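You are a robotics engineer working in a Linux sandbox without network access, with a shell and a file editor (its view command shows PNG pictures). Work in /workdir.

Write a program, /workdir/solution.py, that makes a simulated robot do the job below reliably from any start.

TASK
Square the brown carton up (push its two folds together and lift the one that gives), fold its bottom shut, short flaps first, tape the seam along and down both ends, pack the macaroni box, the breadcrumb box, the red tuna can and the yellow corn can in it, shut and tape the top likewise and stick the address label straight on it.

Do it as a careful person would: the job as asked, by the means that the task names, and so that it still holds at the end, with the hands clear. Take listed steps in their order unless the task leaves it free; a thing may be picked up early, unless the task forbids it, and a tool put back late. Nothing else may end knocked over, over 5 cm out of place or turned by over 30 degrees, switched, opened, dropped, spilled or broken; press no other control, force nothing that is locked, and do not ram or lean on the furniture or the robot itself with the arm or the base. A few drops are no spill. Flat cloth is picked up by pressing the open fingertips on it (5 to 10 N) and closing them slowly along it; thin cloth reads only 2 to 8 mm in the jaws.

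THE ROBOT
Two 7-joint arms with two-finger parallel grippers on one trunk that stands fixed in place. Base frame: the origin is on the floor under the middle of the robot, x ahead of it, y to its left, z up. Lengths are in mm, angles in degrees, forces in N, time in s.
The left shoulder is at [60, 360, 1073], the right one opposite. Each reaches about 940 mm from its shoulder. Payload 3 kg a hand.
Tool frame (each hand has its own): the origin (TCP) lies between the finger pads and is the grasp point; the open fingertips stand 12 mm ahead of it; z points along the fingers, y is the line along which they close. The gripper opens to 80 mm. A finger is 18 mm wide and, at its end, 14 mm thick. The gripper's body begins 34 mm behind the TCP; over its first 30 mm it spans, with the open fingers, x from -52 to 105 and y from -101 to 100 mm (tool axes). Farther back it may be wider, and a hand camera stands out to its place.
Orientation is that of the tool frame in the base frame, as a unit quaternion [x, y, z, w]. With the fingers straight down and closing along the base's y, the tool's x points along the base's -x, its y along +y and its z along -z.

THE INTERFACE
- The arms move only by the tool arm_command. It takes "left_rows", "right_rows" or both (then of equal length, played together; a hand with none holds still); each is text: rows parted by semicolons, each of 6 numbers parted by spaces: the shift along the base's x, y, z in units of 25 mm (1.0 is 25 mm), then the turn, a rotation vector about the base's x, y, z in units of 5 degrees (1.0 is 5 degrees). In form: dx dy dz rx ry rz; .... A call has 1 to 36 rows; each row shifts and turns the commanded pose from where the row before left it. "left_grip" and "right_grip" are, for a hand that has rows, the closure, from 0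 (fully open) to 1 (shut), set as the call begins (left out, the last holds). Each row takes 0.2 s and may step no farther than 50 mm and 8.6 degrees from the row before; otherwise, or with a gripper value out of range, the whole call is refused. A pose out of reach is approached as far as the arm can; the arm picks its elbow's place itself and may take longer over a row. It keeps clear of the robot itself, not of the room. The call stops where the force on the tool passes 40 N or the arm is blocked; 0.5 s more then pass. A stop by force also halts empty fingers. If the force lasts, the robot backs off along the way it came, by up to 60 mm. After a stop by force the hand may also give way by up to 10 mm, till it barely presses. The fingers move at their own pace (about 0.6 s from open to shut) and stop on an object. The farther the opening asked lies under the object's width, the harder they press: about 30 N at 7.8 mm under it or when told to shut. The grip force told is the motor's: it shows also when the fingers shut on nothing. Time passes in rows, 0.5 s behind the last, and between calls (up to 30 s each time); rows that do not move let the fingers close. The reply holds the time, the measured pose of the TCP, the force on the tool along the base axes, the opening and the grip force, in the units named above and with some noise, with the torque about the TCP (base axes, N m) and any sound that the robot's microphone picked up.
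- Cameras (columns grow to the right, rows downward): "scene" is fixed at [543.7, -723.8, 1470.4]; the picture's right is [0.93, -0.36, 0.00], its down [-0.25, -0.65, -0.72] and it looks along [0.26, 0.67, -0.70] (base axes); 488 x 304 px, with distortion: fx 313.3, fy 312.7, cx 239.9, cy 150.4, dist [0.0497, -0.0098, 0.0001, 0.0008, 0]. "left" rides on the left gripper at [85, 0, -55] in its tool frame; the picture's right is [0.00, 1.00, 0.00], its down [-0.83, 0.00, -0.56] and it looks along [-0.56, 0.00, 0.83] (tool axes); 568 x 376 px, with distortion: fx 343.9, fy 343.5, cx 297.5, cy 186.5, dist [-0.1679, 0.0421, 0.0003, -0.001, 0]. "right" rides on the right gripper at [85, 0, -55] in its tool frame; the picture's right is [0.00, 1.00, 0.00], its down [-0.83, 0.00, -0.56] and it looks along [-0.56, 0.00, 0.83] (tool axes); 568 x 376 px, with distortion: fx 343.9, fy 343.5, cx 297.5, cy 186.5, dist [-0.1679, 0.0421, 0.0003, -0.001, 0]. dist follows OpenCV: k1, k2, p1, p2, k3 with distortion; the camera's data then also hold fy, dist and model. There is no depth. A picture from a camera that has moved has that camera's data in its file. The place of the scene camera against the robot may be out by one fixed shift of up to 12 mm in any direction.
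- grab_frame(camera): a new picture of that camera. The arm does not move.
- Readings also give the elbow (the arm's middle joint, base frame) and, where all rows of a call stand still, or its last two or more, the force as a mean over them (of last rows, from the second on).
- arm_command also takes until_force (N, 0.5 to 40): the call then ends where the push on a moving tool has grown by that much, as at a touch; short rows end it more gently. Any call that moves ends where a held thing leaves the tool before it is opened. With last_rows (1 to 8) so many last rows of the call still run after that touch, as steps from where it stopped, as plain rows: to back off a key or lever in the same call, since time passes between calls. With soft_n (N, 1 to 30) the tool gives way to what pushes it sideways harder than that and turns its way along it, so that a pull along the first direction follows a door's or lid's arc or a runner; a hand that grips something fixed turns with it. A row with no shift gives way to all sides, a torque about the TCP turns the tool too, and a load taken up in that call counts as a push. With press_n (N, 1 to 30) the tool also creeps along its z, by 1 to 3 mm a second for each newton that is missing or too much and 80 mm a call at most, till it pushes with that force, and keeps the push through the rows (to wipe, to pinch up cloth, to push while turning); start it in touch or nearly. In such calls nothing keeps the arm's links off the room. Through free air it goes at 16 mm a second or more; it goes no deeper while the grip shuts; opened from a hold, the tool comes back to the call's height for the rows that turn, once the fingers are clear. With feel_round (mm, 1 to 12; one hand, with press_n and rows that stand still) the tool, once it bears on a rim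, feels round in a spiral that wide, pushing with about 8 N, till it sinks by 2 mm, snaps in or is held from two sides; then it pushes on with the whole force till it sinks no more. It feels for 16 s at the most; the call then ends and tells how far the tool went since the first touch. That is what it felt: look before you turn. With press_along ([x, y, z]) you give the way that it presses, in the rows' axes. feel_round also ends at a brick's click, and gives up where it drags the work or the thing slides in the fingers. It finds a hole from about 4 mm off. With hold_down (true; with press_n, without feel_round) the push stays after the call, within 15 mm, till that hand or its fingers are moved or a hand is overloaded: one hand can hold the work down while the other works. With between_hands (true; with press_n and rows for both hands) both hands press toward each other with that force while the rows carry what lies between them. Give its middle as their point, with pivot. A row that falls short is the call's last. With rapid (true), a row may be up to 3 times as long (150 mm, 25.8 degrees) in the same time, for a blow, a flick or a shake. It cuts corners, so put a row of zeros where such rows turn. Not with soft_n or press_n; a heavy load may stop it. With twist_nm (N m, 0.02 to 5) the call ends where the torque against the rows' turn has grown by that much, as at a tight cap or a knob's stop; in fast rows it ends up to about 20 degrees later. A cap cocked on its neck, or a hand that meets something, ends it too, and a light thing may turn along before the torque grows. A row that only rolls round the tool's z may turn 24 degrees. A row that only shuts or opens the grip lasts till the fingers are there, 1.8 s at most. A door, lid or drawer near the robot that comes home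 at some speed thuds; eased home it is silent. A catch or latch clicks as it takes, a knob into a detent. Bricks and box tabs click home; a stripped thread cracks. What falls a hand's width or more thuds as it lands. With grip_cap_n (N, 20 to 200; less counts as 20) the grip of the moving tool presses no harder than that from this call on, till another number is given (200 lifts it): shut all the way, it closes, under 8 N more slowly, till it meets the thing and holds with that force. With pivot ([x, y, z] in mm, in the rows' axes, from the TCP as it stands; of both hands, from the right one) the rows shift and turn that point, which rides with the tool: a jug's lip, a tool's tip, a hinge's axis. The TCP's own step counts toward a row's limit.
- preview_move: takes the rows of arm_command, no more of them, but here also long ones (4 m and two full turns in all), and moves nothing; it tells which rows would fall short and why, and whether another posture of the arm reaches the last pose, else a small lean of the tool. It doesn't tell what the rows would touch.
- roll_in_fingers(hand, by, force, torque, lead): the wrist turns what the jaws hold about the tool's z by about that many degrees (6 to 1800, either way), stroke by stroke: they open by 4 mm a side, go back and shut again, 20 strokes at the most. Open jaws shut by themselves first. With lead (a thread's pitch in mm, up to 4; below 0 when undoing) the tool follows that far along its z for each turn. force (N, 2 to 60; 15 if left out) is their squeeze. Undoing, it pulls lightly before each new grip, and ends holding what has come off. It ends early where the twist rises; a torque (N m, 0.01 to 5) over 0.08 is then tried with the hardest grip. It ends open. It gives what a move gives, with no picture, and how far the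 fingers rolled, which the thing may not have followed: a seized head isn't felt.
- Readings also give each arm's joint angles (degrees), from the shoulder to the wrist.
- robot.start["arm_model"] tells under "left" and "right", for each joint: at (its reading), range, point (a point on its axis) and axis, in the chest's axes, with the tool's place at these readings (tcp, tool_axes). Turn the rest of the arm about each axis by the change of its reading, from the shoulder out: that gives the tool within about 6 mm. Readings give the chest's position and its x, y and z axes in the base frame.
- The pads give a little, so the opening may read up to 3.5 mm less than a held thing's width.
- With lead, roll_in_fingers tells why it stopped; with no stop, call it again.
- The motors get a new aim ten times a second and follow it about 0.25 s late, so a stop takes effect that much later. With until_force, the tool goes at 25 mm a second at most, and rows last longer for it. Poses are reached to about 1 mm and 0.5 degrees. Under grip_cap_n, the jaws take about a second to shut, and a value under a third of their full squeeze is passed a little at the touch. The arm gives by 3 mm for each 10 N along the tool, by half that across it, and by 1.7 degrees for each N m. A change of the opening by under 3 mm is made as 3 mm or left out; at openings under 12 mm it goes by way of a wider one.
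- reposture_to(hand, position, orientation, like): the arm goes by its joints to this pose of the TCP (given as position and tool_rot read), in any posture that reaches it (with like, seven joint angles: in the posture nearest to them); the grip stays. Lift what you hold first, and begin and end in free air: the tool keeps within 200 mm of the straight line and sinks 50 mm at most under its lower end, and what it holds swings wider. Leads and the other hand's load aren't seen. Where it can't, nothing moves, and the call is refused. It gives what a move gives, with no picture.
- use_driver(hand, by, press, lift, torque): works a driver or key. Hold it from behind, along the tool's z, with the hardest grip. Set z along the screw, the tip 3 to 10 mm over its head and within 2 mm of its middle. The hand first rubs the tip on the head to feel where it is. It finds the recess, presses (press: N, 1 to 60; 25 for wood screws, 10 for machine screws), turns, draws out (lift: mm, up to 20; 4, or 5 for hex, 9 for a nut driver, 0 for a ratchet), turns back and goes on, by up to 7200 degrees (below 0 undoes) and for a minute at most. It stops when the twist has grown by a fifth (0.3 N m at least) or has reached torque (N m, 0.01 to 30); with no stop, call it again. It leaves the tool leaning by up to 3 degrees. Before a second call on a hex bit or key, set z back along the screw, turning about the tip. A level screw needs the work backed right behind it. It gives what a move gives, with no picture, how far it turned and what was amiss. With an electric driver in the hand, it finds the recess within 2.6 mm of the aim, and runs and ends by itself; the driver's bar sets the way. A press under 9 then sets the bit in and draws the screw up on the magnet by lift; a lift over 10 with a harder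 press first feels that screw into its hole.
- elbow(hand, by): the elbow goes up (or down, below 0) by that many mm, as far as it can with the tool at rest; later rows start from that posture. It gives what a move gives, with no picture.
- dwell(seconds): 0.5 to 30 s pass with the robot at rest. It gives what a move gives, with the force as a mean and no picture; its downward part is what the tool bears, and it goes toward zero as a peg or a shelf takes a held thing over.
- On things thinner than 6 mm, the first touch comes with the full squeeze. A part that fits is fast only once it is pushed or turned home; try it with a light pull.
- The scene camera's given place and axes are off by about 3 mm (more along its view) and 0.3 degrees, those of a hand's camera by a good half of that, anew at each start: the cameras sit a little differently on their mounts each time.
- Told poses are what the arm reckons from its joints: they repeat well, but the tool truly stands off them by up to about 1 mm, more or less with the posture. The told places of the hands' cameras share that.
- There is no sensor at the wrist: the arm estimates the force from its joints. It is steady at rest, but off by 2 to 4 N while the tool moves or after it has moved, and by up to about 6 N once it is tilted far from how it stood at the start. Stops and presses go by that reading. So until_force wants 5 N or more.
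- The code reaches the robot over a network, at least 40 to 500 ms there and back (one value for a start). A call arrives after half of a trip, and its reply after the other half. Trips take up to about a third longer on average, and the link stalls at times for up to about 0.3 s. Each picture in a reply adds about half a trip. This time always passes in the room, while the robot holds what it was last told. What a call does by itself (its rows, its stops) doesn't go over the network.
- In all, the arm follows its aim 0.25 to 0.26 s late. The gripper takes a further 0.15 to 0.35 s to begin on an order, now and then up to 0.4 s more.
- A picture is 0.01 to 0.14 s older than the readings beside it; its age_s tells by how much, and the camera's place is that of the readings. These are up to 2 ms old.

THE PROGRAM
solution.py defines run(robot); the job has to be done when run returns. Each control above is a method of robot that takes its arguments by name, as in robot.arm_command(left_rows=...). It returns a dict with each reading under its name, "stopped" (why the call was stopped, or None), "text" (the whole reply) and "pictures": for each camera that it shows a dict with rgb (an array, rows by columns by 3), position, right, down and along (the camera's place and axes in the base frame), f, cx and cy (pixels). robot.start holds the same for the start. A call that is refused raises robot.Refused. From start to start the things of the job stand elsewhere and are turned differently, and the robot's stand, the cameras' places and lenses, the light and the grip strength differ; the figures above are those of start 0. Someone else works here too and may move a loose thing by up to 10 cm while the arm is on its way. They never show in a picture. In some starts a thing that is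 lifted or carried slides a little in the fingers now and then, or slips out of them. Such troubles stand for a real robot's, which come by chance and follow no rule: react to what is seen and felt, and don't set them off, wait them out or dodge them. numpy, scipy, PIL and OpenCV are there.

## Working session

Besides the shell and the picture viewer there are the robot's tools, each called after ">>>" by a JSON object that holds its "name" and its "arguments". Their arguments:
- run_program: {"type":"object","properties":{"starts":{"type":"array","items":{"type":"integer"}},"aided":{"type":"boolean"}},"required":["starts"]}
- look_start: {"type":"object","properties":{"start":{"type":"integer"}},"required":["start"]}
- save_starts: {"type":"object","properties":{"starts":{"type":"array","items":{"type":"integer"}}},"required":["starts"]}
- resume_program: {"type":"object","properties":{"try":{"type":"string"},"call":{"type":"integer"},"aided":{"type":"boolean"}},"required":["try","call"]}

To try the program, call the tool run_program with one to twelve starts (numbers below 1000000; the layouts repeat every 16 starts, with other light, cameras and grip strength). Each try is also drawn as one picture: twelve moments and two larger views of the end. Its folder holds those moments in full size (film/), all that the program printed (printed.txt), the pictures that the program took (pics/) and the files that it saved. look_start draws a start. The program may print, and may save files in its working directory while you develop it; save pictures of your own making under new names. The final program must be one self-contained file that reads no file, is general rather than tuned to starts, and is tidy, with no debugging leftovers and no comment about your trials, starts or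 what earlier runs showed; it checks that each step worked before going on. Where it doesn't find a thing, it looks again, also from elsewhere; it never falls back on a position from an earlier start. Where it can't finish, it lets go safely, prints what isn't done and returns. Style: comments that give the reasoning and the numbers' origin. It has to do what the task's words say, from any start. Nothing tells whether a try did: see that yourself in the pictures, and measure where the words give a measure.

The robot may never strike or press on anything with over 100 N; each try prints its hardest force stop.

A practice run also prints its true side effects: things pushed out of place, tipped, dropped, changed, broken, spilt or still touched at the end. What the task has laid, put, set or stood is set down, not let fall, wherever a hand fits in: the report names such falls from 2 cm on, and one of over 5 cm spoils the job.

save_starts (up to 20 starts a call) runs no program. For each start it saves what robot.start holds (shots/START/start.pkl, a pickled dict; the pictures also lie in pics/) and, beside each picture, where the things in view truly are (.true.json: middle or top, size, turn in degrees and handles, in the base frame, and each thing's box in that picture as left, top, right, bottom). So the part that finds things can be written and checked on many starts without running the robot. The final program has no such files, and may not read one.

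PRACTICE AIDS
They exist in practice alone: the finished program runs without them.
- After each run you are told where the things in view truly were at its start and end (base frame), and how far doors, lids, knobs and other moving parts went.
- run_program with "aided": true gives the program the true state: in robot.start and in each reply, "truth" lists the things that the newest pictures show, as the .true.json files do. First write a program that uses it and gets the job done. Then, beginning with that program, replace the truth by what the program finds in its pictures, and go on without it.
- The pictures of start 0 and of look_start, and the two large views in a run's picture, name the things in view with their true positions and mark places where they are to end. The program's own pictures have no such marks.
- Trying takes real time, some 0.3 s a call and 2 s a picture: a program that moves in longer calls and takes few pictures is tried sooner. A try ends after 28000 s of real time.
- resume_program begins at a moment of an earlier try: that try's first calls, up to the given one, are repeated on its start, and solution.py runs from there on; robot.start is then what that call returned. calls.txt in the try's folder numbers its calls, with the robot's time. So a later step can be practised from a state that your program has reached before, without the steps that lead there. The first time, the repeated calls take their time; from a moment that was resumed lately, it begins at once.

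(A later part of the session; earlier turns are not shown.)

```bash
cd /workdir && cat src/c_sight.py src/d_find.py
```

```text
class View:
    """One picture: its camera, and which of its pixels have which colour."""

    def __init__(self, picture, tint, hands):
        """tint is the table's tones in this camera; hands are the (pose, gap) of those that may hide things."""
        self.position = np.array(picture['position'])
        self.axes = np.array([picture[axis] for axis in ('right', 'down', 'along')])
        self.matrix = np.array([[picture['f'], 0, picture['cx']], [0, picture['fy'], picture['cy']], [0, 0, 1]])
        self.dist = np.array(picture['dist'], float)
        self.rgb = picture['rgb'].astype(np.float32)
        self.open = np.ones(self.rgb.shape[:2], np.uint8)
        for (p, rot), gap in hands:
            for (x0, x1), (y0, y1), (d0, d1) in hand_parts(gap):
                part = box((x0 - 2, x1 + 2), (y0 - 3, y1 + 3), (6 - d1, 13 - d0)) @ rot.T + p
                if self.ideal(part)[1].min() > 20:
                    cv2.fillConvexPoly(self.open, cv2.convexHull(self.project(part).astype(np.int32)), 0)

        # Against white, the table has red and blue of -0.14 and -0.09; card has 0.24 and -0.30, the floor
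        # 0.09 and -0.10, tape 0.4 and -0.6. The limits lie between such neighbours.
        red, blue, light = self.tones(picture)
        red, blue = red - tint[0] - 0.14, blue - tint[1] - 0.09
        self.warmth = red - blue
        table = (red < -0.07) & (blue < 0.02) & (blue > -0.3)
        brown = (red > 0.12) & (blue < -0.2)
        self.masks = {'table': table, 'not table': ~table, 'brown': brown,
                      'metal': ~table & ~(brown & (red < 0.33) & (blue > -0.42)),
                      'blue': blue > 0.12, 'orange': (red > 0.33) & (blue < -0.75),
                      'red': (red > 0.4) & (blue > -0.3), 'yellow': (red > 0) & (red < 0.3) & (blue < -0.6),
                      'white': (abs(red) < 0.07) & (abs(blue) < 0.12) & (light > tint[2] - 0.5)}
        for colour in ('blue', 'orange', 'white'):      # closed over the print on them
            self.masks[colour] = cv2.morphologyEx(np.uint8(self.masks[colour]), cv2.MORPH_CLOSE, np.ones((5, 5)))

    @staticmethod
    def tones(picture):
        """Logarithms of red over green and of blue over green, which shade leaves alone, and of green."""
        r, g, b = np.log(cv2.GaussianBlur(picture['rgb'].astype(np.float32), (0, 0), 0.8) + 4).transpose(2, 0, 1)
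        return r - g, b - g, g

    @staticmethod
    def tint(picture):
        """The table's tones: it is the least red of all that isn't blue."""
        red, blue, light = View.tones(picture)
        table = (blue < 0.12) & (blue - red < 0.25) & (light > np.median(light) - 0.7)
        table &= red < np.percentile(red[table], 8) + 0.05
        return [np.median(tone[table]) for tone in (red, blue, light)]

    def ideal(self, points):
        """Places in a picture without distortion, in focal lengths, and depths."""
        local = (points - self.position) @ self.axes.T
        return local[..., :2] / np.maximum(local[..., 2:], 1), local[..., 2]

    def project(self, points):
        x, y = np.moveaxis(self.ideal(points)[0], -1, 0)
        k1, k2, p1, p2, k3 = self.dist
        r2 = np.minimum(x * x + y * y, 1.5)         # the lens's formula only holds up to the picture's corners
        gain = 1 + r2 * (k1 + r2 * (k2 + r2 * k3)) + 2 * (p1 * y + p2 * x) * (r2 < 1.5)
        bent = np.stack([x * gain + p2 * r2, y * gain + p1 * r2], -1)
        return np.clip(bent * self.matrix.diagonal()[:2] + self.matrix[:2, 2], -9999, 9999)

    def on_level(self, pixel, z):
        x, y = cv2.undistortPoints(np.array([[pixel]], float), self.matrix, self.dist)[0, 0]
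        ray = vec(x, y, 1) @ self.axes
        return self.position + ray * (z - self.position[2]) / min(ray[2], -0.01)

    @staticmethod
    def sample(image, pixels):
        """The image's values at a table of pixels; 0 outside it."""
        return cv2.remap(np.float32(image), np.float32(pixels), None, cv2.INTER_LINEAR)

    def finger(self, pose, side, gap):
        """Where an open finger's dark pad seems to meet its light back, and where its tip seems to end: y
        and z on the face that it turns to the camera, as if the fingers stood 80 mm apart."""
        def patch(ys, zs):
            points = np.stack(np.broadcast_arrays(9, side * (ys[:, None] + gap / 2 - 40), zs), -1)
            return np.log(self.sample(self.rgb, self.project(points @ pose[1].T + pose[0])) + 10)

        ys, zs = np.arange(43, 57, 0.1), np.arange(3, 16, 0.1)
        light = patch(ys, np.arange(-1, 4, 0.3)).mean((1, 2))
        y = ys[3 + np.argmax(light[6:] - light[:-6])]
        colours = patch(y + np.arange(-6, 4, 0.3), zs)
        return y, zs[3 + np.argmax(np.median(np.linalg.norm(colours[:, 6:] - colours[:, :-6], axis=2), 0))]

    def spots(self, colour, z):
        """Where patches of a colour lie, if they are at this height; the largest first."""
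        mask = cv2.morphologyEx(np.uint8(self.masks[colour]) & self.open, cv2.MORPH_OPEN, np.ones((2, 2)))
        _, _, stats, middles = cv2.connectedComponentsWithStats(mask)
        return [self.on_level(middles[i], z) for i in 1 + np.argsort(-stats[1:, 4]) if stats[i, 4] > 15]

    def silhouette(self, parts):
        """Points about 5 px apart on the outline of convex parts, as weights of the parts' corners, and
        the outline's outward normals there."""
        corners = np.vstack(parts)
        ideal, pick = np.float32(self.ideal(corners)[0] * self.matrix[0, 0]), np.eye(len(corners))
        weights, steps, first = [], [], 0
        covered = np.zeros(self.open.shape, np.uint8)
        for part in parts:
            hull = first + cv2.convexHull(ideal[first:first + len(part)], returnPoints=False)[:, 0]
            ring = []
            for a, b in zip(hull, np.roll(hull, -1)):
                count = 1 + int(min(np.linalg.norm(ideal[b] - ideal[a]) / 5, 150))
                edge = [pick[a] + (pick[b] - pick[a]) * (i + 0.5) / count for i in range(count)]
                ring += [pick[a], *edge]
                weights += edge
                steps += [(pick[b] - pick[a]) / 100] * count
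            cv2.fillPoly(covered, [np.int32(self.project(ring @ corners).round())], 1)
            first += len(part)
        weights = np.array(weights)
        pixels = self.project(weights @ corners)
        normals = (self.project((weights + steps) @ corners) - pixels)[:, ::-1] * (1, -1)
        normals /= np.linalg.norm(normals, axis=1, keepdims=True) + 1e-9
        keep = (self.sample(covered, [pixels + 3 * normals])[0] < 0.5) & (self.sample(self.open, [pixels])[0] > 0.9)
        return weights[keep], pixels[keep], normals[keep]

    def edges(self, colours, pixels, normals, reach):
        """For each point, how far along its normal the nearest end of one of these colours lies, whether
        there is one within reach, and whether the colour is there just inside the point."""
        offsets = np.arange(-reach - 3, reach + 4)
        lines = pixels[:, None] + offsets[:, None] * normals[:, None]
        profiles = np.array([self.sample(self.masks[colour], lines) for colour in colours])
        windows = np.lib.stride_tricks.sliding_window_view
        steps = (windows(profiles, 7, -1) @ vec(1, 1, 1, 0, -1, -1, -1) / 3).max(0)
        steps *= windows(self.sample(self.open, lines), 7, -1).min(-1)
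        best = (steps - 0.25 * abs(offsets[3:-3]) / reach).argmax(1)
        # A mask ends early or late in a blurred edge; the true one lies half way between the colours.
        across = offsets[3 + best][:, None] + np.arange(-3, 3.1, 0.5)
        shades = self.sample(self.rgb, pixels[:, None] + across[..., None] * normals[:, None])
        contrast = shades[:, :1] - shades[:, -1:]
        inner = ((shades - shades[:, -1:]) * contrast).sum(-1) / ((contrast ** 2).sum(-1) + 1)
        edge = across[:, 0] + 0.5 * inner.clip(0, 1).sum(1) - 0.25
        within = pixels[:, None] - np.arange(2, 6)[:, None] * normals[:, None]
        filled = np.max([self.sample(self.masks[colour], within) for colour in colours], (0, 2)) > 0.5
        return edge, steps[np.arange(len(best)), best] > 0.6, filled


def box(x, y, z):
    return np.array([(a, b, c) for a in x for b in y for c in z], float)


def disc(x, y, radius, z):
    return np.array([vec(x, y, c) + radius * heading(a) for a in range(0, 360, 15) for c in z])


class Fit:
    """A shape, moved about on its level until its outline lies on the edges of its colours.

    shape(*extras) gives convex parts in its own axes; extras are (expected value, spread).
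    """

    def __init__(self, views, shape, colours, guess, extras=(), reaches=(24, 12, 6, 4)):
        self.views, self.shape, self.colours, self.z = views, shape, colours, guess.origin[2]
        expected, spreads = np.array([(guess.origin[0], 30), (guess.origin[1], 30), (guess.yaw, 20), *extras]).T
        self.values = expected
        for reach in reaches:
            matches = self.match(reach)
            for _ in range(3):
                # Gauss-Newton steps, in which far-off matches count for little.
                misses = self.misses(self.values, matches)
                slopes = np.array([self.misses(self.values + step, matches) - misses
                                   for step in 0.1 * np.eye(len(expected))]) / 0.1
                weighted = slopes / (1 + (4 * misses / reach) ** 2)
                self.values = self.values - np.linalg.solve(weighted @ slopes.T + np.diag(spreads ** -2),
                                                            weighted @ misses + (self.values - expected) / spreads ** 2)
        self.match(2)
        self.frame, self.extras = self.place(self.values), self.values[3:]

    def place(self, values):
        return Frame((values[0], values[1], self.z), values[2])

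    def parts(self, values):
        frame = self.place(values)
        return [part @ frame.rot.T + frame.origin for part in self.shape(*values[3:])]

    def match(self, reach):
        """Pair the outline with edges. Of the outline in view, the share edged has an edge near it, and
        the share filled has the colour inside it."""
        matches, counts = [], np.zeros(3)
        for view in self.views:
            weights, pixels, normals = view.silhouette(self.parts(self.values))
            if len(pixels):
                edge, found, filled = view.edges(self.colours, pixels, normals, reach)
                matches.append((view, weights[found], normals[found], (pixels + edge[:, None] * normals)[found]))
                counts += len(found), found.sum(), filled.sum()
        self.points = counts[0]
        self.edged, self.filled = counts[1:] / max(counts[0], 20)
        return matches

    def misses(self, values, matches):
        corners = np.vstack(self.parts(values))
        return np.concatenate([[]] + [((view.project(weights @ corners) - goals) * normals).sum(1)
                                      for view, weights, normals, goals in matches])


class Eyes:
    """The hands' cameras. Each sits up to 4 mm off its told place, which its own fingers show."""

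    def __init__(self):
        self.tints, self.fingers = {}, {L: [], R: []}

    def view(self, picture, camera, hands):
        hands = {h: (hands.pose(h), hands.gap(h)) for h in (L, R)}
        if camera not in self.tints:
            self.tints[camera] = View.tint(picture)
        view = View(picture, self.tints[camera], hands.values())
        if camera in hands:
            pose, gap = hands[camera]
            if gap > 78:
                self.fingers[camera].append([view.finger(pose, side, gap) for side in (1, -1)])
            (left, _), (right, _) = np.median(self.fingers[camera], 0)
            seen = vec(9, (left - right) / 2, np.median(np.array(self.fingers[camera])[..., 1]))
            # With the camera in its told place, the pads end at y = 49.4 and z = 9.9.
            view.position += pose[1] @ (vec(9, 0, 9.9) - CAMERA - 2 * 49.4 / (left + right) * (seen - CAMERA))
        return view
class NotSeen(Trouble):
    """The pictures don't show a thing, or not in the state that was expected."""


def best_fit(what, views, shape, colours, guesses, extras=(), least=0.55):
    """The best Fit from these first guesses; one that leaves no doubt ends the search."""
    best = None
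    for guess in guesses:
        fit = Fit(views, shape, colours, guess, extras)
        if fit.filled > 0.75 and fit.edged > (best.edged if best else least):
            best = fit
            if fit.edged > (1 + least) / 2:
                break
    if best is None:
        raise NotSeen('did not see ' + what)
    return best


def patches(views, colour, z, level, yaws):
    """Guesses from the patches of a colour that would lie over the table at the height z."""
    for view in views:
        for x, y, _ in [spot for spot in view.spots(colour, z) if 450 < spot[0] < 1020 and abs(spot[1]) < 750][:6]:
            yield from (Frame((x, y, level), yaw) for yaw in yaws)


def around(guess):
    """The guess, then places up to 100 mm from it."""
    return [guess] + [guess.moved(*by * heading(a), yaw) for by, yaw in ((40, 0), (40, 20), (40, -20), (85, 0))
                      for a in range(0, 360, 60)]


def see_table(views):
    """The x of the table's near edge and the y of its left edge."""
    xs, ys = np.arange(400, 950), np.arange(600, -500, -1)
    plan = np.stack(np.broadcast_arrays(xs[:, None], ys, TABLE), -1)

    def green(view):
        seen = view.sample(view.masks['table'] * view.open, view.project(plan)) > 0.5
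        return cv2.morphologyEx(np.uint8(seen), cv2.MORPH_OPEN, np.ones((9, 9))) > 0

    # The camera that is farthest ahead sees least of the table's front, which has the same colour.
    near, left = (green(max(views, key=lambda view: view.position[axis])) for axis in (0, 1))
    if min(near.mean(), left.mean()) < 0.03:
        raise NotSeen('did not see the table')
    # Things hide parts of the edges, so the outer quarter of the readings counts.
    return np.percentile(xs[near.argmax(0)[near.any(0)]], 25), np.percentile(ys[left.argmax(1)[left.any(1)]], 75)


def see_flat(views, guess=None):
    """The middle of the flat carton, y toward its left fold. Each layer has one long and one short wall."""
    wall, reach, fold = WALL / 2, WALL / 2 + FLAP, (LENGTH + WIDTH) / 2
    parts = [box((-reach, reach), (-32, fold - 3), (0, CARD)), box((-reach, reach), (3 - fold, 32), (8.5, 12)),
             box((CARD - reach, reach - CARD), (3 - fold, fold - 3), (3, 8)), box((-wall, wall), (-fold, fold), (3, 8))]
    guesses = chain([guess] if guess else [], patches(views, 'brown', TABLE + 10, TABLE, (0, -20, 20)),
                    around(guess) if guess else [])
    return best_fit('the flat carton', views, lambda: parts, ['brown'], guesses).frame


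def see_goods(views, name, guess=None):
    length, width, height = SIZES[name]
    if name in CANS:
        part, colours, yaws = disc(0, 0, width / 2, (0, height)), ['metal'], [0]
    else:
        part = box((-length / 2, length / 2), (-width / 2, width / 2), (0, height))
        colours, yaws = [COLOURS[name], 'not table'], [0, 90, 45, 135]      # glare can wash its own colour out
    guesses = chain([guess] if guess else [], patches(views, COLOURS[name], TABLE + height / 2, TABLE, yaws))
    return Block(best_fit('the ' + name, views, lambda: [part], colours, guesses).frame, SIZES[name], name in CANS)


def see_gun(views, guess=None):
    """The tape gun by its red handle and hub: the handle's middle, x toward the roll."""
    parts = [box((-58.6, 67.2), (-10.3, 10.3), (-18, 18)), disc(126, 26.4, 37.3, (27.5, 28.5))]
    guesses = chain([guess] if guess else [], patches(views, 'red', GUN_AXIS + 10, GUN_AXIS, range(0, 360, 30)))
    return best_fit('the tape gun', views, lambda: parts, ['red'], guesses, least=0.7).frame


def see_label(views, guess=None):
    """The middle of the label's near end, x along it."""
    length, width = LABEL
    level = guess.origin[2] if guess else FEEDER_TOP
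    guesses = chain([guess] if guess else [],
                    (middle.moved(-length / 2, 0, 0) for middle in patches(views, 'white', level, level, (0, -25, 25))))
    return best_fit('the label', views, lambda: [box((-1, length), (-width / 2, width / 2), (0, 0.1))], ['white'],
                    guesses, least=0.7).frame


def see_tube(views, guess):
    """The squared carton on its side: the middle of its top, and its shear in degrees short of square."""
    def shape(shear):
        x, y = WALL / 2 + FLAP, LENGTH / 2
        parts = [box((-x, x), (2 - y, y - 2), (-WIDTH - 2 * CARD, 0)),
                 box((CARD - x, x - CARD), (-y - CARD, y + CARD), (2 - WIDTH - CARD, -2 - CARD))]
        return [part - np.outer(part[:, 2] + WIDTH / 2 + CARD, Y) * sind(shear) for part in parts]

    fit = best_fit('the squared carton', views, shape, ['brown'], around(guess), [(0, 10)])
    fit.frame.shear = fit.extras[0]
    return fit.frame


def see_carton(views, guess, long_flaps, short_flaps):
    """The standing carton, with its upper flaps at about these angles: the middle of its rim, x along the
    seam, and its shear in degrees."""
    def flap(angle, half_width, hinge, outward, down):
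        section = [on_flap(angle, radius, off) for radius in (0, FLAP) for off in (-CARD / 2, CARD / 2)]
        return np.array([(hinge + CARD / 2 + out) * outward + side * half_width * np.cross(Z, outward) +
                         (up - CARD / 2 - down) * Z for out, up in section for side in (-1, 1)])

    def shape(left, right, far, near, shear):
        x, y = LENGTH / 2 + CARD - 1, WIDTH / 2 + CARD - 1      # the creases take the corners off
        parts = [box((-x, x), (-y, y), (TABLE - guess.origin[2], -CARD)),
                 flap(left, LENGTH / 2 - 3, WIDTH / 2, Y, 0), flap(right, LENGTH / 2 - 3, WIDTH / 2, -Y, 0),
                 flap(far, WIDTH / 2 - 3, LENGTH / 2, X, CARD), flap(near, WIDTH / 2 - 3, LENGTH / 2, -X, CARD)]
        return [part + np.outer(part[:, 1], X) * sind(shear) for part in parts]

    extras = [(long_flaps, 10)] * 2 + [(short_flaps, 10)] * 2 + [(0, 2)]
    fit = best_fit('the carton as it should stand', views, shape, ['brown'], around(guess), extras)
    # The outline doesn't show how far a flap is pushed in, only how far it stands out.
    if abs(np.minimum(fit.extras[:2], 90) - long_flaps).max() > (14 if long_flaps == 90 else 20):
        raise NotSeen('the long flaps stand at %.0f and %.0f degrees' % tuple(fit.extras[:2]))
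    fit.frame.shear = fit.extras[4]
    return fit.frame
```

```bash
cd /workdir && sed -n 1,360p src/j_job.py
```

```text
# How the goods are held for packing: the hand, its lean, the fingertips' depth under the top and distance
# from the middle, and how much the hand swerves to the left as it leaves.
HOLDS = {MACARONI: (R, 33, 12, 15, 0), BREADCRUMBS: (R, 33, 11, 22, 0), TUNA: (L, 28, 12, 0, 0.5), CORN: (L, 10, 12, 0, 0.5)}


def from_side(frame, hand, x, out, up, pitch, edge=-1, yaw=0):
    """The hand comes from its own side, camera on top, with the fingers pitch degrees under the level.
    out is counted from the frame toward that side."""
    return frame.tip((x, SIDE[hand] * out, up), yaw - 90 * SIDE[hand], 90 - pitch, edge=edge)


def away(pose, by, aside):
    """On the way back from a grasp: along the fingers, and a share of that to the left."""
    return shifted(backed(pose, by), aside * by * Y)


class Job:
    """The steps of the job, and what is known of the table."""

    def __init__(self, robot):
        self.hands, self.eyes = Hands(robot), Eyes()
        self.things = {}            # Blocks by name: the goods, and what else a hand has to keep off
        self.packed = []
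        self.near_edge = self.left_edge = None
        self.flat = None            # the middle of the flat carton
        self.fold = None            # where its left fold is to lie for squaring
        self.work = None            # where the carton is worked on from then on: the middle of its foot
        self.carton = None          # the squared carton: the middle of its rim, x along the seam
        self.gun = self.label = None

    def steps(self):
        return [('make room for the carton', self.make_room),
                ('square the carton up', self.square_up),
                ('stand it bottom up', self.upend),
                ('fold the short bottom flaps', self.crease_short_flaps),
                ('turn its seam toward the robot', self.swing_round),
                ('shut the bottom', self.shut_bottom),
                ('tape the bottom', self.tape),
                ('stand it upright', self.stand_upright),
                ('open its top wide', self.open_top),
                ('pack the macaroni box', self.pack_macaroni),
                ('pack the breadcrumb box', self.pack_breadcrumbs),
                ('pack the tuna can', self.pack_tuna),
                ('pack the corn can', self.pack_corn),
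                ('shut the top', self.shut_top),
                ('tape the top', self.tape),
                ('stick the label on', self.stick_label)]

    # Looking

    def look(self, hand):
        return self.eyes.view(self.hands.call('grab_frame', camera=hand)['pictures'][hand], hand, self.hands)

    def view(self, hand, target, along, tilt, distance):
        """The pose from which the hand's camera looks at the target, along an azimuth and tilted from
        straight down, or more if the arm needs that. The camera is set at 34 degrees to the fingers."""
        for tilt in range(tilt, tilt + 25, 6):
            rot = leaning(along + 180, 34 - tilt)
            pose = target - distance * (heading(along) * sind(tilt) - Z * cosd(tilt)) - rot @ CAMERA, rot
            if self.hands.reaches(hand, pose):
                break
        return pose

    def from_above(self, see, *known, which=(L, R)):
        """What see makes of pictures from high over the table, taken from more places until it is sure."""
        views = []
        places = [{L: (500, 90), R: (590, -380)}, {L: (620, 0), R: (500, -480)}, {L: (560, 280), R: (600, -180)}]
        for place in places:
            self.hands.travel({h: (vec(*place[h], 1130), leaning(180)) for h in which},
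                              (self.carton.origin[2] if self.carton else TABLE) + 150, gaps={h: 80 for h in which})
            views += [self.look(h) for h in which]
            try:
                return see(views, *known)
            except NotSeen:
                if place is places[-1]:
                    raise

    def take_stock(self, views):
        """Find all that lies on the table beside the flat carton."""
        if not self.work:
            self.near_edge, self.left_edge = see_table(views)
        self.set_flat(see_flat(views, self.flat))
        for name in SIZES:
            hidden = name == BREADCRUMBS and self.things[MACARONI].origin[2] > TABLE + 10
            if not hidden:
                self.things[name] = see_goods(views, name, self.things.get(name))
        self.gun, self.label = see_gun(views, self.gun), see_label(views, self.label)
        self.things['gun'] = Block(self.gun.moved(93, -15, -29), (310, 60, 58))
        self.things['tape roll'] = Block(self.gun.moved(126, 26, -29), (110, 110, 58), cylinder=True)
        self.things['feeder'] = Block(self.label.moved(72, 0, -75), (145, 120, 76))

    def set_flat(self, flat):
        self.flat = flat
        self.things['carton'] = Block(flat, (2 * FLAP + WALL, LENGTH + WIDTH, 12))

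    def look_at_carton(self, which=(L, R), along=45):
        target = self.carton.point(10, 0, -45)
        self.hands.travel({h: self.view(h, target, -along * SIDE[h], 40, 460) for h in which},
                          self.carton.origin[2] + 170, gaps={h: 80 for h in which})
        for hand in which:
            self.hands.unwind(hand)
        return [self.look(h) for h in which]

    def check_carton(self, long_flaps, short_flaps, which=(L, R), sides=(45, 30, 60)):
        """Measure where the carton stands, and make sure that its flaps stand at about these angles."""
        for along in sides:
            views = self.look_at_carton(which, along)
            try:
                self.carton = see_carton(views, self.carton, long_flaps, short_flaps)
                return views
            except NotSeen:
                if along == sides[-1]:
                    raise

    def park(self, hand):
        return vec(520, self.work.origin[1] + 340 * SIDE[hand], 1100), leaning(180)

    def travel_alone(self, hand, pose, over, gap=None):
        """One hand goes to work while the other gets out of its way."""
        other = L if hand == R else R
        self.hands.travel({hand: pose, other: self.park(other)}, over, gaps=None if gap is None else {hand: gap})

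    # Moving the goods

    def clearance(self, points, but, also=()):
        return min(thing.distance(points) for thing in [*also, *(t for name, t in self.things.items() if name not in but)])

    def fits(self, hand, pose, gap, but, aside=0, also=()):
        """Whether the hand gets down to this pose and away again, with a few mm to spare."""
        for p in (pose, away(pose, 30, aside), away(pose, 90, aside), shifted(away(pose, 90, aside), 50 * Z)):
            points = hand_points(p, gap)
            if points[:, 2].min() < TABLE + 2 or self.clearance(points, but, also) < 3:
                return False
        return all(self.hands.reaches(hand, shifted(p, 3 * unit(pose[0] - SHOULDER[hand])))
                   for p in (pose, away(pose, 90, aside)))

    def still_there(self, hand, name):
        """Take a close look, since someone may have moved the thing while the hand was on its way."""
        thing = self.things[name]
        try:
            seen = self.things[name] = see_goods([self.look(hand)], name, thing)
        except NotSeen:
            self.things[name] = self.from_above(see_goods, name, thing)
            return False
        return np.linalg.norm(seen.origin - thing.origin) < 8 and abs(seen.turned_from(thing)) < 8

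    def pick(self, hand, name, choose, over, aside=0):
        """Take a thing. choose() gives the grasp for where it lies, as Block.grasp takes it."""
        hands = self.hands
        for _ in range(6):
            grasp = choose()
            thing = self.things[name]
            self.travel_alone(hand, away(thing.grasp(*grasp), 90, aside), over, gap=80)
            if not self.still_there(hand, name):
                continue
            grasp = (grasp[0] + self.things[name].turned_from(thing), *grasp[1:])
            pose = self.things[name].grasp(*grasp)
            hands.move(hand, away(pose, 35, aside), gap=thing.size[1] + 16)
            if not hands.meets(hand, pose) and -5 < hands.grip(hand, 0) - thing.size[1] < 12:
                hands.move(hand, shifted(pose, 8 * Z), shifted(away(pose, 80, aside), 8 * Z), step=20)
                self.look(hand)
                return grasp
            hands.grip(hand, 80)
            hands.move(hand, away(pose, 90, aside))
        raise Trouble('could not take hold of the ' + name)

    def set_down(self, hand, name, thing, pose, over):
        hands = self.hands
        hands.travel({hand: shifted(pose, 25 * Z)}, over)
        hands.meets(hand, pose, force=7)
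        self.things[name] = thing
        hands.grip(hand, thing.size[1] + 14)
        hands.move(hand, backed(hands.aim[hand], 70), step=25)

    def shift_goods(self, hand, name, spots):
        """Move a thing to the first of these places that the hand can take it to."""
        gap, depth = SIZES[name][1] + 16, SIZES[name][2] / 2 - 1
        plan = []

        def ways(thing, cameras):
            # Leaning and rolling add to the reach, but rolled pads lie askew on the thing.
            options = [(camera, lean, roll, depth) for camera in cameras for lean in (0, 12, 24, 35)
                       for roll in ((0,) if thing.cylinder else (0, -5, 5, -10, 10, -15, 15))]
            return sorted(options, key=lambda grasp: grasp[1] + 8 * abs(grasp[2]))

        def sides(thing):
            return (90, 120, 60, 150, 30, 180, 0, -30, 210) if thing.cylinder else (thing.yaw, thing.yaw + 180)

        def choose():
            for _ in range(4):
                thing = self.things[name]
                for grasp in ways(thing, sides(thing)):
                    if self.fits(hand, thing.grasp(*grasp), gap, [name]):
                        for goal in map(thing.at, spots):
                            for camera in sides(goal):
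                                pose = goal.grasp(camera, *grasp[1:])
                                if self.fits(hand, pose, gap, [name]):
                                    plan[:] = goal, pose
                                    return grasp
                self.pull_nearer(name, hand)
            raise Trouble('found no way to move the ' + name)

        self.pick(hand, name, choose, TABLE + 150)
        self.set_down(hand, name, *plan, TABLE + 150)

    def pull_nearer(self, name, to_hand):
        """Slide a thing that can't be gripped toward a shoulder, with the fingertips on its top: card
        holds to them better than to the table. Leaning by 45 degrees, the hand reaches farthest."""
        hands, thing = self.hands, self.things[name]

        def on_top(hand, along, swerve, lean, by=0, up=0):
            reach = Frame(thing.point(along, 0, 0) + by, azimuth(thing.origin - SHOULDER[hand]) + swerve)
            return reach.tip((-4, 0, thing.size[2] + up), 0, lean, edge=-1)

        moves = [heading(a) * length for a in range(0, 360, 15) for length in (20, 35, 50, 65)]
        moves = [by for by in moves if all(self.clearance(thing.outline() + by * t, [name]) > 8 for t in (0.6, 1))]
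        moves.sort(key=lambda by: np.linalg.norm(thing.origin + by - SHOULDER[to_hand]))
        touches = product((to_hand, L if to_hand == R else R), (0,) if thing.cylinder else (0, -20, 20),
                          (0, -20, 20, -40, 40), (45, 35, 20))
        ways = ((touch, by) for touch in touches if self.fits(touch[0], on_top(*touch), 0, [name])
                for by in moves[:20] if self.fits(touch[0], on_top(*touch, by), 0, [name]))
        touch, by = next(ways, (None, None))
        if touch is None:
            raise Trouble('the %s is out of reach' % name)
        hand = touch[0]
        self.travel_alone(hand, backed(on_top(*touch), 90), TABLE + 150, gap=80)
        if self.still_there(hand, name):
            thing = self.things[name]
            hands.move(hand, on_top(*touch, 0, 12), gap=0)
            # Aimed 3 mm too low, the arm presses with about 6 N.
            hands.move(hand, on_top(*touch, 0, -3), on_top(*touch, by, -3), step=6)
            self.things[name] = thing.at(Frame(thing.origin + by, thing.yaw))
            hands.move(hand, on_top(*touch, by, 20), backed(on_top(*touch, by, 20), 70), step=25)
            hands.grip(hand, 80)
            self.still_there(hand, name)

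    def make_room(self):
        """Bring the flat carton to where both hands reach all round it, and the goods to where they can
        still be taken once the carton stands in front of them. A fresh look decides each move."""
        self.from_above(self.take_stock)
        # The left fold stays put in squaring. Farther right, the left hand would not reach it, or the right
        # one not get past the gun. The flaps end just over the table's edge, where a hand can get low.
        fold = max(self.flat.origin[1] + 185, self.things['tape roll'].outline()[:, 1].max() + 415, -160)
        self.fold = Frame((self.near_edge + 120, fold, TABLE))
        # Later the left hand has to reach down into the carton, and the cans need table beside it.
        self.work = Frame((self.near_edge + 120, max(fold - LENGTH / 2, min(-175, self.left_edge - 230)), TABLE))
        # Behind the right end of the flat carton there is room for one box only, so they are stacked.
        stack = [self.work.moved(160, y, 0, 90) for y in (-145, -155, -165)]
        for _ in range(14):
            cans = [name for name in CANS if not self.stands_well(name, self.things[name], 0)]
            beside = [self.things[name] for name in BOXES if self.things[name].origin[0] < stack[0].origin[0] - 10]
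            left = min([fold] + [box.outline()[:, 1].min() - 10 for box in beside if box.origin[1] > self.flat.origin[1]])
            goal = Frame((self.work.origin[0], left - 185, TABLE))
            lower, upper = (self.things[name] for name in BOXES)
            if cans:
                self.shift_can(cans)
            elif np.linalg.norm(self.flat.origin - goal.origin) > 6 or abs(self.flat.yaw) > 2.5:
                self.slide_flat(goal)
            elif np.linalg.norm(lower.origin - stack[1].origin) > 20:
                self.shift_goods(R, BREADCRUMBS, stack)
            elif upper.origin[2] < TABLE + 10:
                self.shift_goods(R, MACARONI, [lower.moved(0, 0, lower.size[2])])
            else:
                return
            self.from_above(self.take_stock)
        raise Trouble('the things would not stay in their places')

    def stands_well(self, name, can, spare):
        """Whether a can is clear of the wall that swings over the left fold in squaring and of the hand
        that pushes there, and can be taken for packing once the carton stands beside it."""
        carton = open_carton(self.work.moved(0, 0, UPRIGHT_RIM - TABLE))
        return (can.origin[1] > self.work.origin[1] + LENGTH / 2 + 80 + spare and
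                can.distance(hand_points(self.fold.tip((-8, 0, 1), 90, -1.5, edge=-1), 48)) > 4 and
                bool(self.packing_grasp(name, can, carton, 6 + spare)))

    def shift_can(self, names):
        """Move one of these cans, or else the other one, to a good place, the best about 130 mm left of the
        carton. Only the tuna can is low enough to stand under the left hand's camera, so it leaves the
        table's front to the corn."""
        grid = [Frame((x, y, TABLE)) for x in self.near_edge + np.arange(38, 220, 15)
                for y in np.arange(self.left_edge - 32, self.work.origin[1] + 190, -10)]
        for name in sorted(CANS, key=lambda name: (name not in names, -self.things[name].origin[1])):
            best = vec(self.near_edge + (128 if name == TUNA else 38), self.work.origin[1] + LENGTH / 2 + 130, TABLE)
            grid.sort(key=lambda spot: np.linalg.norm((spot.origin - best) * (1, 2, 0)))
            free = (spot for spot in grid if self.clearance(spot.point(0, 0, 20)[None], [name, 'carton']) > 58)
            spots = list(islice((spot for spot in free if self.stands_well(name, self.things[name].at(spot), 6)), 8))
            if spots:
                return self.shift_goods(L, name, spots)
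        raise Trouble('there is no room for the ' + names[0])

    def slide_flat(self, goal):
        """Slide and turn the flat carton by two fingertips on its middle."""
        hands, flat = self.hands, self.flat
        self.travel_alone(R, self.view(R, flat.point(25, 0, 0), 0, 25, 370), TABLE + 150, gap=80)
        flat = see_flat([self.look(R)], flat)
        hands.travel({R: flat.tip((0, 0, 30), 180)}, TABLE + 100)
        if hands.meets(R, flat.tip((0, 0, 0), 180), force=6):
            press = hands.aim[R][0][2] - 12 - TABLE - 5
            pulled = Frame((goal.origin[0], flat.origin[1], TABLE))
            hands.move(R, *(f.tip((0, 0, press), 180) for f in (flat, pulled, goal)), step=15, swing=3)
            self.set_flat(goal)
        hands.shift(R, 30 * Z)

    # Setting the carton up

    def square_up(self):
        """Push the folds together and lift the right one, which gives; then bend the carton well past
        square, since the creases spring back by a third."""
        hands = self.hands
        fold = self.flat.moved(0, 185, 0)

        def left(push, up=0):
            return fold.tip((-8, -push, 1.1 + up), 90, -1.5, edge=-1)

        def right(angle, push, up=0):
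            """On the right fold, which swings round the far end of the lower long wall; past square,
            the fingertips come to lie on the short wall, 135 mm from its foot."""
            radius = WIDTH if angle <= 90 else 135
            out, high = -radius * cosd(angle), radius * (sind(angle) - 1) + WIDTH
            return fold.tip((0, out - LENGTH + push, 3.8 + high + up), 90, edge=1)

        hands.travel({L: left(-7, 60), R: right(2, -7, 60)}, TABLE + 150, gaps={L: 48, R: 48})
        hands.follow({L: [left(-7, 4)], R: [right(2, -7, 4)]})
        # 14 mm too far on each side, the arms press with 25 N, enough for the fingertips to lift by.
        hands.follow({L: [left(-7), left(14)], R: [right(2, -7), right(2, 14)]}, step=4)
        angles = [*range(4, 25, 2), *range(27, 62, 3)]
        pushes = np.interp(angles, [8, 25, 40], [14, 3, 0])
        hands.follow({L: [left(push) for push in pushes], R: [right(*a) for a in zip(angles, pushes)]}, step=10)
        hands.wait(3)
        hands.move(R, *(right(angle, -7) for angle in range(54, 10, -6)))

        # It now stays ajar. The left fingers go in from the table's edge and hold the lowest flap down.
        def pin(x, up):
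            return fold.tip((x, -WIDTH, up), 180, -60, edge=1)

        hands.travel({L: pin(-156, 7.5)}, TABLE + 120, gaps={L: 60})
        hands.move(L, pin(-112, 6.5), step=10)
        hands.move(L, pin(-112, -2.5), step=3)
        hands.move(R, *(right(angle, 0) for angle in range(21, 142, 6)), step=20)
        hands.wait(10)
        hands.move(R, *(right(angle, -5) for angle in range(141, 70, -8)))
        hands.move(L, pin(-112, 6.5), pin(-165, 7.5), step=20)
        self.carton = fold.moved(2, -111, WIDTH + 2 * CARD)
        self.carton = see_tube(self.look_at_carton(), self.carton)
        if abs(self.carton.shear) > 10:
            raise Trouble('it stands %.0f degrees out of square' % self.carton.shear)

    def quarter_turn(self, start, half, grip, roll, goal):
        """Clamp the carton between the fingertips of both hands and tip it forward by 90 degrees.

        start and goal lie under its middle, half is half its size, grip is (x, z) from its middle and
        roll is the hands' turn at the start, chosen so that they stay over the things on the table.
        """
        hands = self.hands

        def poses(angle, out, lift=0):
            share = angle / 90
            foot = Frame(start.origin + share * (goal.origin - start.origin), start.yaw * (1 - share))
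            middle = foot.point(0, 0, lift + half[0] * sind(angle) + half[2] * cosd(angle))
            both = {}
```

```bash
cd /workdir && sed -n 360,700p src/j_job.py
```

```text
            both = {}
            for h in (L, R):
                rot = foot.rot @ turn(Y, angle + roll) @ leaning(-90 * SIDE[h], 65)
                touch = middle + foot.rot @ turn(Y, angle) @ vec(grip[0], SIDE[h] * (half[1] + out), grip[1])
                both[h] = touch - 12 * rot[:, 2] - 9 * rot[:, 0], rot
            return both

        def follow(*stages, **options):
            hands.follow({h: [poses(*stage)[h] for stage in stages] for h in (L, R)}, **options)

        hands.travel(poses(0, 16), TABLE + 260, gaps={L: 36, R: 36})
        # Aimed 4 mm into the carton, each hand presses with about 6 N; it weighs 1 N.
        follow((0, -4), step=5)
        follow(*((angle, -4, 15) for angle in range(0, 91, 6)), step=20)
        follow((90, -4), step=5)
        follow((90, 14), (90, 14, 45), (90, 40, 70), step=15)
        hands.travel({h: (hands.aim[h][0], leaning(-90 * SIDE[h], 65)) for h in (L, R)}, TABLE + 120)

    def upend(self):
        goal = self.work.moved(-18, 0, 0)
        self.quarter_turn(self.carton.moved(0, 0, -WIDTH - 2 * CARD),
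                          (FLAP + WALL / 2 + 1, LENGTH / 2 + CARD, WIDTH / 2 + CARD), (-24, 42), -40, goal)
        self.carton = goal.moved(0, 0, UPENDED_RIM - TABLE, -90)

    def crease_short_flaps(self):
        """Fold both short flaps in at once, so that the light carton isn't pushed away, and hold them
        past shut until the creases have set. The hands' bodies stay outside the upright long flaps."""
        self.check_carton(0, 0)
        hands, hinges = self.hands, self.carton.moved(0, 0, -CARD, 90)

        def poses(inward, up, pitch):
            return {h: from_side(hinges, h, 0, LENGTH / 2 - inward, up, pitch) for h in (L, R)}

        def follow(*stages, **options):
            hands.follow({h: [poses(*stage)[h] for stage in stages] for h in (L, R)}, **options)

        hands.travel(poses(-40, 45, 22), TABLE + 300, gaps={L: 50, R: 50})
        follow((-15, 45, 22))
        follow((-4, 45, 22), (12, 44, 22), (24, 38, 22), (26, 20, 25), (24, 4, 28), (21, -9, 32), (19, -12, 35),
               (17, -17, 40), step=6)
        hands.wait(20)
        follow((20, 30, 30), (-30, 50, 30), step=15)

    def swing_round(self):
        """Turn the carton by its near long flap, so that the hands can come at both long flaps from the
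        sides and the gun can run along the seam toward the robot."""
        hands, goal = self.hands, self.work.moved(0, 0, UPENDED_RIM - TABLE)

        def on_near_flap(frame, up=41):
            return frame.tip((0, -WIDTH / 2 - 2, up), 180)

        self.check_carton(0, 77)
        for _ in range(4):
            start = self.carton
            if abs(start.yaw) > 4 or np.linalg.norm(start.origin - goal.origin) > 15:
                # In the turn, the short walls lag by 2.6 degrees, until their flaps meet the long walls.
                # Turning too far and back again takes that out.
                yaws = np.linspace(start.yaw, -3.5 * np.sign(start.yaw), 16)
                way = [*map(Frame, np.linspace(start.origin, goal.origin, 16), yaws), goal]
            elif abs(start.shear) > 1.5 and abs(start.yaw - start.shear) < 4:
                way = [start.moved(0, 0, 0, -start.shear)]
            else:
                return
            self.travel_alone(R, on_near_flap(start, 101), TABLE + 320, gap=30)
            hands.move(R, on_near_flap(start))
            if hands.grip(R, 0) > 1:
                hands.move(R, *map(on_near_flap, way[:-1] or [start]))
                hands.move(R, on_near_flap(way[-1]), swing=1)
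                self.carton = way[-1]
            hands.grip(R, 30)
            hands.shift(R, 60 * Z)
            self.check_carton(0, 77)
        if abs(self.carton.yaw) > 8:
            raise Trouble('the carton did not follow the hand')

    def spread_long_flaps(self, angle):
        """Bend both long flaps outward, out of the hands' way; a good half of the angle stays."""
        hands = self.hands

        def poses(out, up):
            return {h: self.carton.tip((0, SIDE[h] * (WIDTH / 2 + out), up), 90 * SIDE[h], -8, edge=1) for h in (L, R)}

        def follow(*stages, **options):
            hands.follow({h: [poses(*stage)[h] for stage in stages] for h in (L, R)}, **options)

        hands.travel(poses(70, 130), self.carton.origin[2] + 140, gaps={L: 50, R: 50})
        follow((-10, 100), (-10, 58))
        follow(*(on_flap(-a, 58, 0) for a in np.linspace(5, angle, 8)), step=8)
        hands.wait(3)
        follow(*(on_flap(-a, 58, -6) for a in (60, 40, 20)), (30, 120))

    def shut_bottom(self):
        self.spread_long_flaps(65)
        self.check_carton(-33, 77)
        self.shut_long_flaps(-42)

    def shut_long_flaps(self, spread):
        """Fold the long flaps over the short ones. The left hand is left holding both down."""
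        hands, carton = self.hands, self.carton

        def push(hand, x, angle, off=CARD):
            """On a long flap's outer face. The fingertips don't slide on card, so they follow its arc;
            the hand steepens as the flap sinks, and then bears with its lower edge."""
            pitch = np.interp(angle, [45, 85], [15, 36])
            edge = 1 if angle < pitch else -1
            out, up = on_flap(angle, 61 + 9 * edge, off)
            return from_side(carton, hand, x, WIDTH / 2 + out, up, pitch, edge)

        def hold(angle, up=0):
            """Across the seam at the near end, with one finger on each long flap."""
            out, high = on_flap(angle, 55)
            return from_side(carton, L, -70, WIDTH / 2 + out - 20, high + up, 40, yaw=40)

        # The open right fingers keep both short flaps down until the left long flap is over them.
        hands.travel({L: from_side(carton, L, -45, 175, 60, 15), R: from_side(carton, R, 0, 3, 130, 55)},
                     carton.origin[2] + 150, gaps={L: 80, R: 80})
        hands.follow({L: [push(L, -45, spread, 15)], R: [from_side(carton, R, 0, 3, 55, 55)]})
        hands.move(R, from_side(carton, R, 0, 3, -13, 55), step=10)
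        hands.move(L, *(push(L, -45, angle) for angle in range(spread + 2, 53, 5)), step=8)
        hands.move(R, from_side(carton, R, 0, 12, 40, 55), from_side(carton, R, 0, 22, 120, 55), step=20)
        hands.move(L, *(push(L, -45, angle) for angle in range(55, 101, 5)), step=8)
        hands.move(R, from_side(carton, R, 70, 170, 130, 30), push(R, 70, spread, 15), gap=0)
        hands.move(R, *(push(R, 70, angle) for angle in [*range(spread + 2, 95, 5), 95]), step=10)
        hands.move(L, *(push(L, -45, angle) for angle in range(90, 44, -9)), push(L, -45, 45, 25), step=15)
        hands.move(L, hold(45, 30), gap=62)
        hands.move(L, *(hold(angle) for angle in range(45, 91, 5)), hold(90, -12), step=8)
        hands.move(R, from_side(carton, R, 70, 26, 30, 36), from_side(carton, R, 70, 120, 80, 30), step=20)

    # Taping

    def tape(self):
        """Run the gun up the far end, along the seam and down the near end, while the left hand holds."""
        hands = self.hands
        # Seen square-on, the two ends show best where they are.
        self.check_carton(90, 90, [R], sides=(90, 75, 45))
        carton = self.carton

        def on_handle(up):
            return self.gun.point(48, 0, up), leaning(self.gun.yaw + 180)

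        def roller(x, up, tilt):
            """The gun's roller (12 mm in radius) over the seam, with the handle tilted up from the level
            toward the robot. As the gun is held, the roller is at (-188, -34, 0) in the tool's axes."""
            rot = carton.rot @ turn(Y, tilt - 90) @ leaning(90, 90)
            return carton.point(x, 0, up) - rot @ vec(-188, -34, 0), rot

        def roll(*stages, **options):
            hands.move(R, *(roller(*stage) for stage in stages), **options)

        over = carton.origin[2] + 150
        hands.travel({R: self.view(R, self.gun.point(70, 0, 0), self.gun.yaw, 30, 300)}, over, gaps={R: 80})
        self.gun = see_gun([self.look(R)], self.gun)
        hands.travel({R: on_handle(40)}, TABLE + 150, gaps={R: 60})
        if hands.meets(R, on_handle(0)) or not 18 < hands.grip(R, 0) < 26:
            raise Trouble('missed the tape gun')
        hands.move(R, on_handle(150), step=25)
        hands.travel({R: roller(150, 40, 80)}, over)
        self.look(R)
        roll((140, -60, 86))
        hands.heard = ''
        roll((125, -60, 86), (113, -60, 86), step=5)
        roll((113, 3, 86), *((110 + 3 * cosd(a), 3 + 8 * sind(a), 86) for a in (30, 60, 90)), (70, 10.5, 80), step=6)
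        # The tape now holds the far end, and the left hand makes way for the gun.
        hands.move(L, from_side(carton, L, -70, 0, 30, 40, yaw=40), from_side(carton, L, -50, 60, 30, 22),
                   from_side(carton, L, -10, 55, 20, 22), gap=80)
        hands.move(L, from_side(carton, L, -10, 55, -8, 22), step=6)
        roll((-20, 10.5, 70), (-106, 11, 50), step=12)
        roll(*((-112 - 11 * sind(a), 2 + 11 * cosd(a), 50 - a / 6) for a in (20, 45, 70, 90)),
             (-123, -8, 30), (-120, -15, 25), (-120, -65, 25), step=6, swing=4)
        roll((-150, -65, 25), (-205, -55, 45), (-205, 100, 60), step=20)
        heard = hands.heard
        hands.travel({R: on_handle(20)}, over)
        hands.meets(R, on_handle(0), force=7)
        hands.grip(R, 60)
        hands.shift(R, 150 * Z)
        hands.move(L, from_side(carton, L, -10, 60, 30, 22), from_side(carton, L, -10, 130, 60, 22))
        if 'snap' not in heard:
            raise Trouble('the tape was not heard to tear off')

    def stand_upright(self):
        self.check_carton(90, 90)
        half = vec(LENGTH / 2 + CARD, WIDTH / 2 + CARD, (UPENDED_RIM + CARD - TABLE) / 2)
        between = self.work.moved(-25, 0, 0)
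        self.quarter_turn(self.carton.moved(0, 0, TABLE - UPENDED_RIM), half, (-30, 60), -55, between)
        self.quarter_turn(between, half[::-1], (-3, 42), -90, self.work)
        self.carton = self.work.moved(0, 0, UPRIGHT_RIM - TABLE)

    # Packing

    def open_top(self):
        self.check_carton(0, 0)
        self.spread_long_flaps(85)

    def measure_open_carton(self):
        self.check_carton(-45, 0)

    def packing_grasp(self, name, thing, carton, spare=0):
        """A grasp that holds the thing the way that it has to be held inside the carton, or None."""
        hand, lean, depth, along, aside = HOLDS[name]
        cameras = range(0, 360, 15) if thing.cylinder else (thing.yaw, thing.yaw + 180)
        for roll in (0,) if spare else (0, -4, 4, -8, 8):
            for camera in sorted(cameras, key=lambda camera: abs(wrapped(camera + 90 * SIDE[hand]))):
                grasp = camera, lean, roll, depth, along
                if self.fits(hand, thing.grasp(*grasp), thing.size[1] + 16 + spare, [name, 'carton'], aside, carton):
                    return grasp

    def take(self, name):
        def choose():
            grasp = self.packing_grasp(name, self.things[name], open_carton(self.carton))
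            if not grasp:
                raise Trouble('found no way to take the ' + name)
            return grasp

        self.pick(HOLDS[name][0], name, choose, UPRIGHT_RIM + 150, HOLDS[name][-1])
        del self.things[name]

    def inside(self, hand, lean, y):
        """Poses in the carton, by the fingertips' x and height and by their roll toward its far end."""
        return lambda x, up, roll=0: self.carton.tip((x, y, up), -90 * SIDE[hand], lean, SIDE[hand] * roll)

    def enter(self, hand, at):
        """The hand's body is only 18 mm shorter than the carton, so it goes in rolled, one end after the
        other, each well clear of its flap's edge."""
        self.hands.travel({hand: at(14, 125, 12)}, UPRIGHT_RIM + 150)
        self.look(hand)
        self.hands.move(hand, at(14, 70, 12), step=20)
        if self.hands.meets(hand, at(14, 45, 12), at(3, 35, 12), at(3, 5, 12), at(0, -10, 0)):
            raise Trouble('the hand did not get into the carton')

    def leave(self, hand, at):
        self.hands.move(hand, at(0, -10), at(0, 60), at(0, 130), step=15)

    def pack_macaroni(self):
        """The hand only reaches the carton's middle, and its camera needs it to lean. Rolled, it stands
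        the box on an edge farther along, so that it comes to lie on the inner flap; the opening fingers
        then push it to the far end."""
        hands = self.hands
        self.measure_open_carton()
        self.take(MACARONI)
        at = self.inside(R, 33, 30)
        self.enter(R, at)
        hands.meets(R, at(12, -40, 12), at(23, -56, 22), force=12)
        hands.grip(R, 80)
        hands.move(R, at(20, -45, 18), at(0, -40, 0), step=8)
        hands.move(R, at(-10, -48, -8), gap=0, step=4)
        hands.meets(R, at(-10, -66, -8), at(0, -68, 0), force=12)
        hands.grip(R, 80)
        hands.grip(R, 60)
        self.leave(R, at)

    def pack_breadcrumbs(self):
        hands = self.hands
        self.measure_open_carton()
        self.take(BREADCRUMBS)
        at = self.inside(R, 33, 30)
        self.enter(R, at)
        hands.meets(R, at(-3, -77), force=12)
        hands.grip(R, 62)
        self.leave(R, at)

    def pack_can(self, name, y):
        """The cans go on the breadcrumb box; lower down, the hand could not set them side by side."""
        hands = self.hands
        self.measure_open_carton()
        self.take(name)
        lean = HOLDS[name][1]
        at = self.inside(L, lean, y - 5 * sind(lean))
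        self.enter(L, at)
        hands.meets(L, at(-3, SIZES[BREADCRUMBS][2] + SIZES[name][2] - WALL - 12), force=12)
        hands.grip(L, 68)
        self.leave(L, at)

    def pack_tuna(self):
        self.pack_can(TUNA, -27)

    def pack_corn(self):
        self.pack_can(CORN, 37)

    def shut_top(self):
        """The goods now weigh the carton down, so one hand can crease the short flaps in turn."""
        hands = self.hands
        self.measure_open_carton()

        def push(end, angle, off=CARD):
            out, up = on_flap(angle, 60, off)
            roll = np.interp(angle, [0, 45], [-10, 0]) if end > 0 else 0      # adds to the reach
            return self.carton.tip((end * (LENGTH / 2 + out + 14), -5, up - CARD), 90, 35, roll, edge=-1)

        self.travel_alone(R, shifted(push(1, 0, 12), 40 * Z), UPRIGHT_RIM + 150, gap=0)
        for end in (1, -1):
            hands.move(R, shifted(push(end, 0, 12), 40 * Z), push(end, 0, 12))
            hands.move(R, *(push(end, angle) for angle in range(0, 111, 5)), step=10)
            hands.wait(15)
            hands.move(R, *(push(end, angle, 10) for angle in range(100, 30, -12)), shifted(push(end, 30, 10), 45 * Z))
        self.check_carton(-45, 75)
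        self.shut_long_flaps(-57)

    # The label

    def stick_label(self):
        """Pinch the label's free end, peel it off, and lay it along the seam on the left half of the top."""
        hands = self.hands
        self.check_carton(90, 90)
        top = self.carton.moved(0, 35, CARD)

        def pinch(frame, x, up):
            """The jaws one over the other, pointing 42 degrees down: the body then clears the table."""
            return frame.tip((x, 0, up), 90, 0, -48)

        def swung(angle, radius):
            """Round the label's far edge, which touches first and stays put."""
            return pinch(top, LABEL[0] / 2 - radius * cosd(angle), radius * sind(angle))

        def dab(x, up):
            return from_side(top, R, x, 0, up, 38)

        self.travel_alone(L, self.view(L, self.label.point(50, 0, 0), self.label.yaw, 38, 260), UPRIGHT_RIM + 120, gap=80)
        self.label = see_label([self.look(L)], self.label)
        hands.travel({L: pinch(self.label, -20, 10)}, UPRIGHT_RIM + 100, gaps={L: 40})
        hands.move(L, pinch(self.label, 15, 2), step=10)
        # The pinch tilts the stiff free end into line with the fingers, so the hand rises as they shut.
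        hands.grip(L, 18)
        hands.move(L, pinch(self.label, 16, 14), step=4)
        hands.grip(L, 0)
        hands.move(L, pinch(self.label, 15, 18), pinch(self.label, -5, 42), step=6)
        hands.move(L, pinch(self.label, -85, 100), step=10)
        hands.travel({L: swung(52, 115)}, UPRIGHT_RIM + 130)
        hands.move(L, swung(52, 104), swung(40, 103.5), swung(25, 102.5), swung(11, 99), step=5)
        hands.travel({R: dab(42, 25)}, UPRIGHT_RIM + 120, gaps={R: 0})
        hands.move(R, dab(42, -5), step=6)
        hands.grip(L, 12)
        hands.move(L, backed(hands.aim[L], 30), step=3)
        hands.move(L, backed(hands.aim[L], 90))
        hands.travel({L: self.park(L)}, UPRIGHT_RIM + 120)
        for last, x in ((42, 0), (0, -40)):
            hands.move(R, dab(last, 40), dab(x, 40))
            hands.move(R, dab(x, -5), step=8)
        hands.move(R, dab(-40, 40))
        views = self.check_carton(90, 90)
        see_label(views, top.moved(-LABEL[0] / 2, 0, 0))
```

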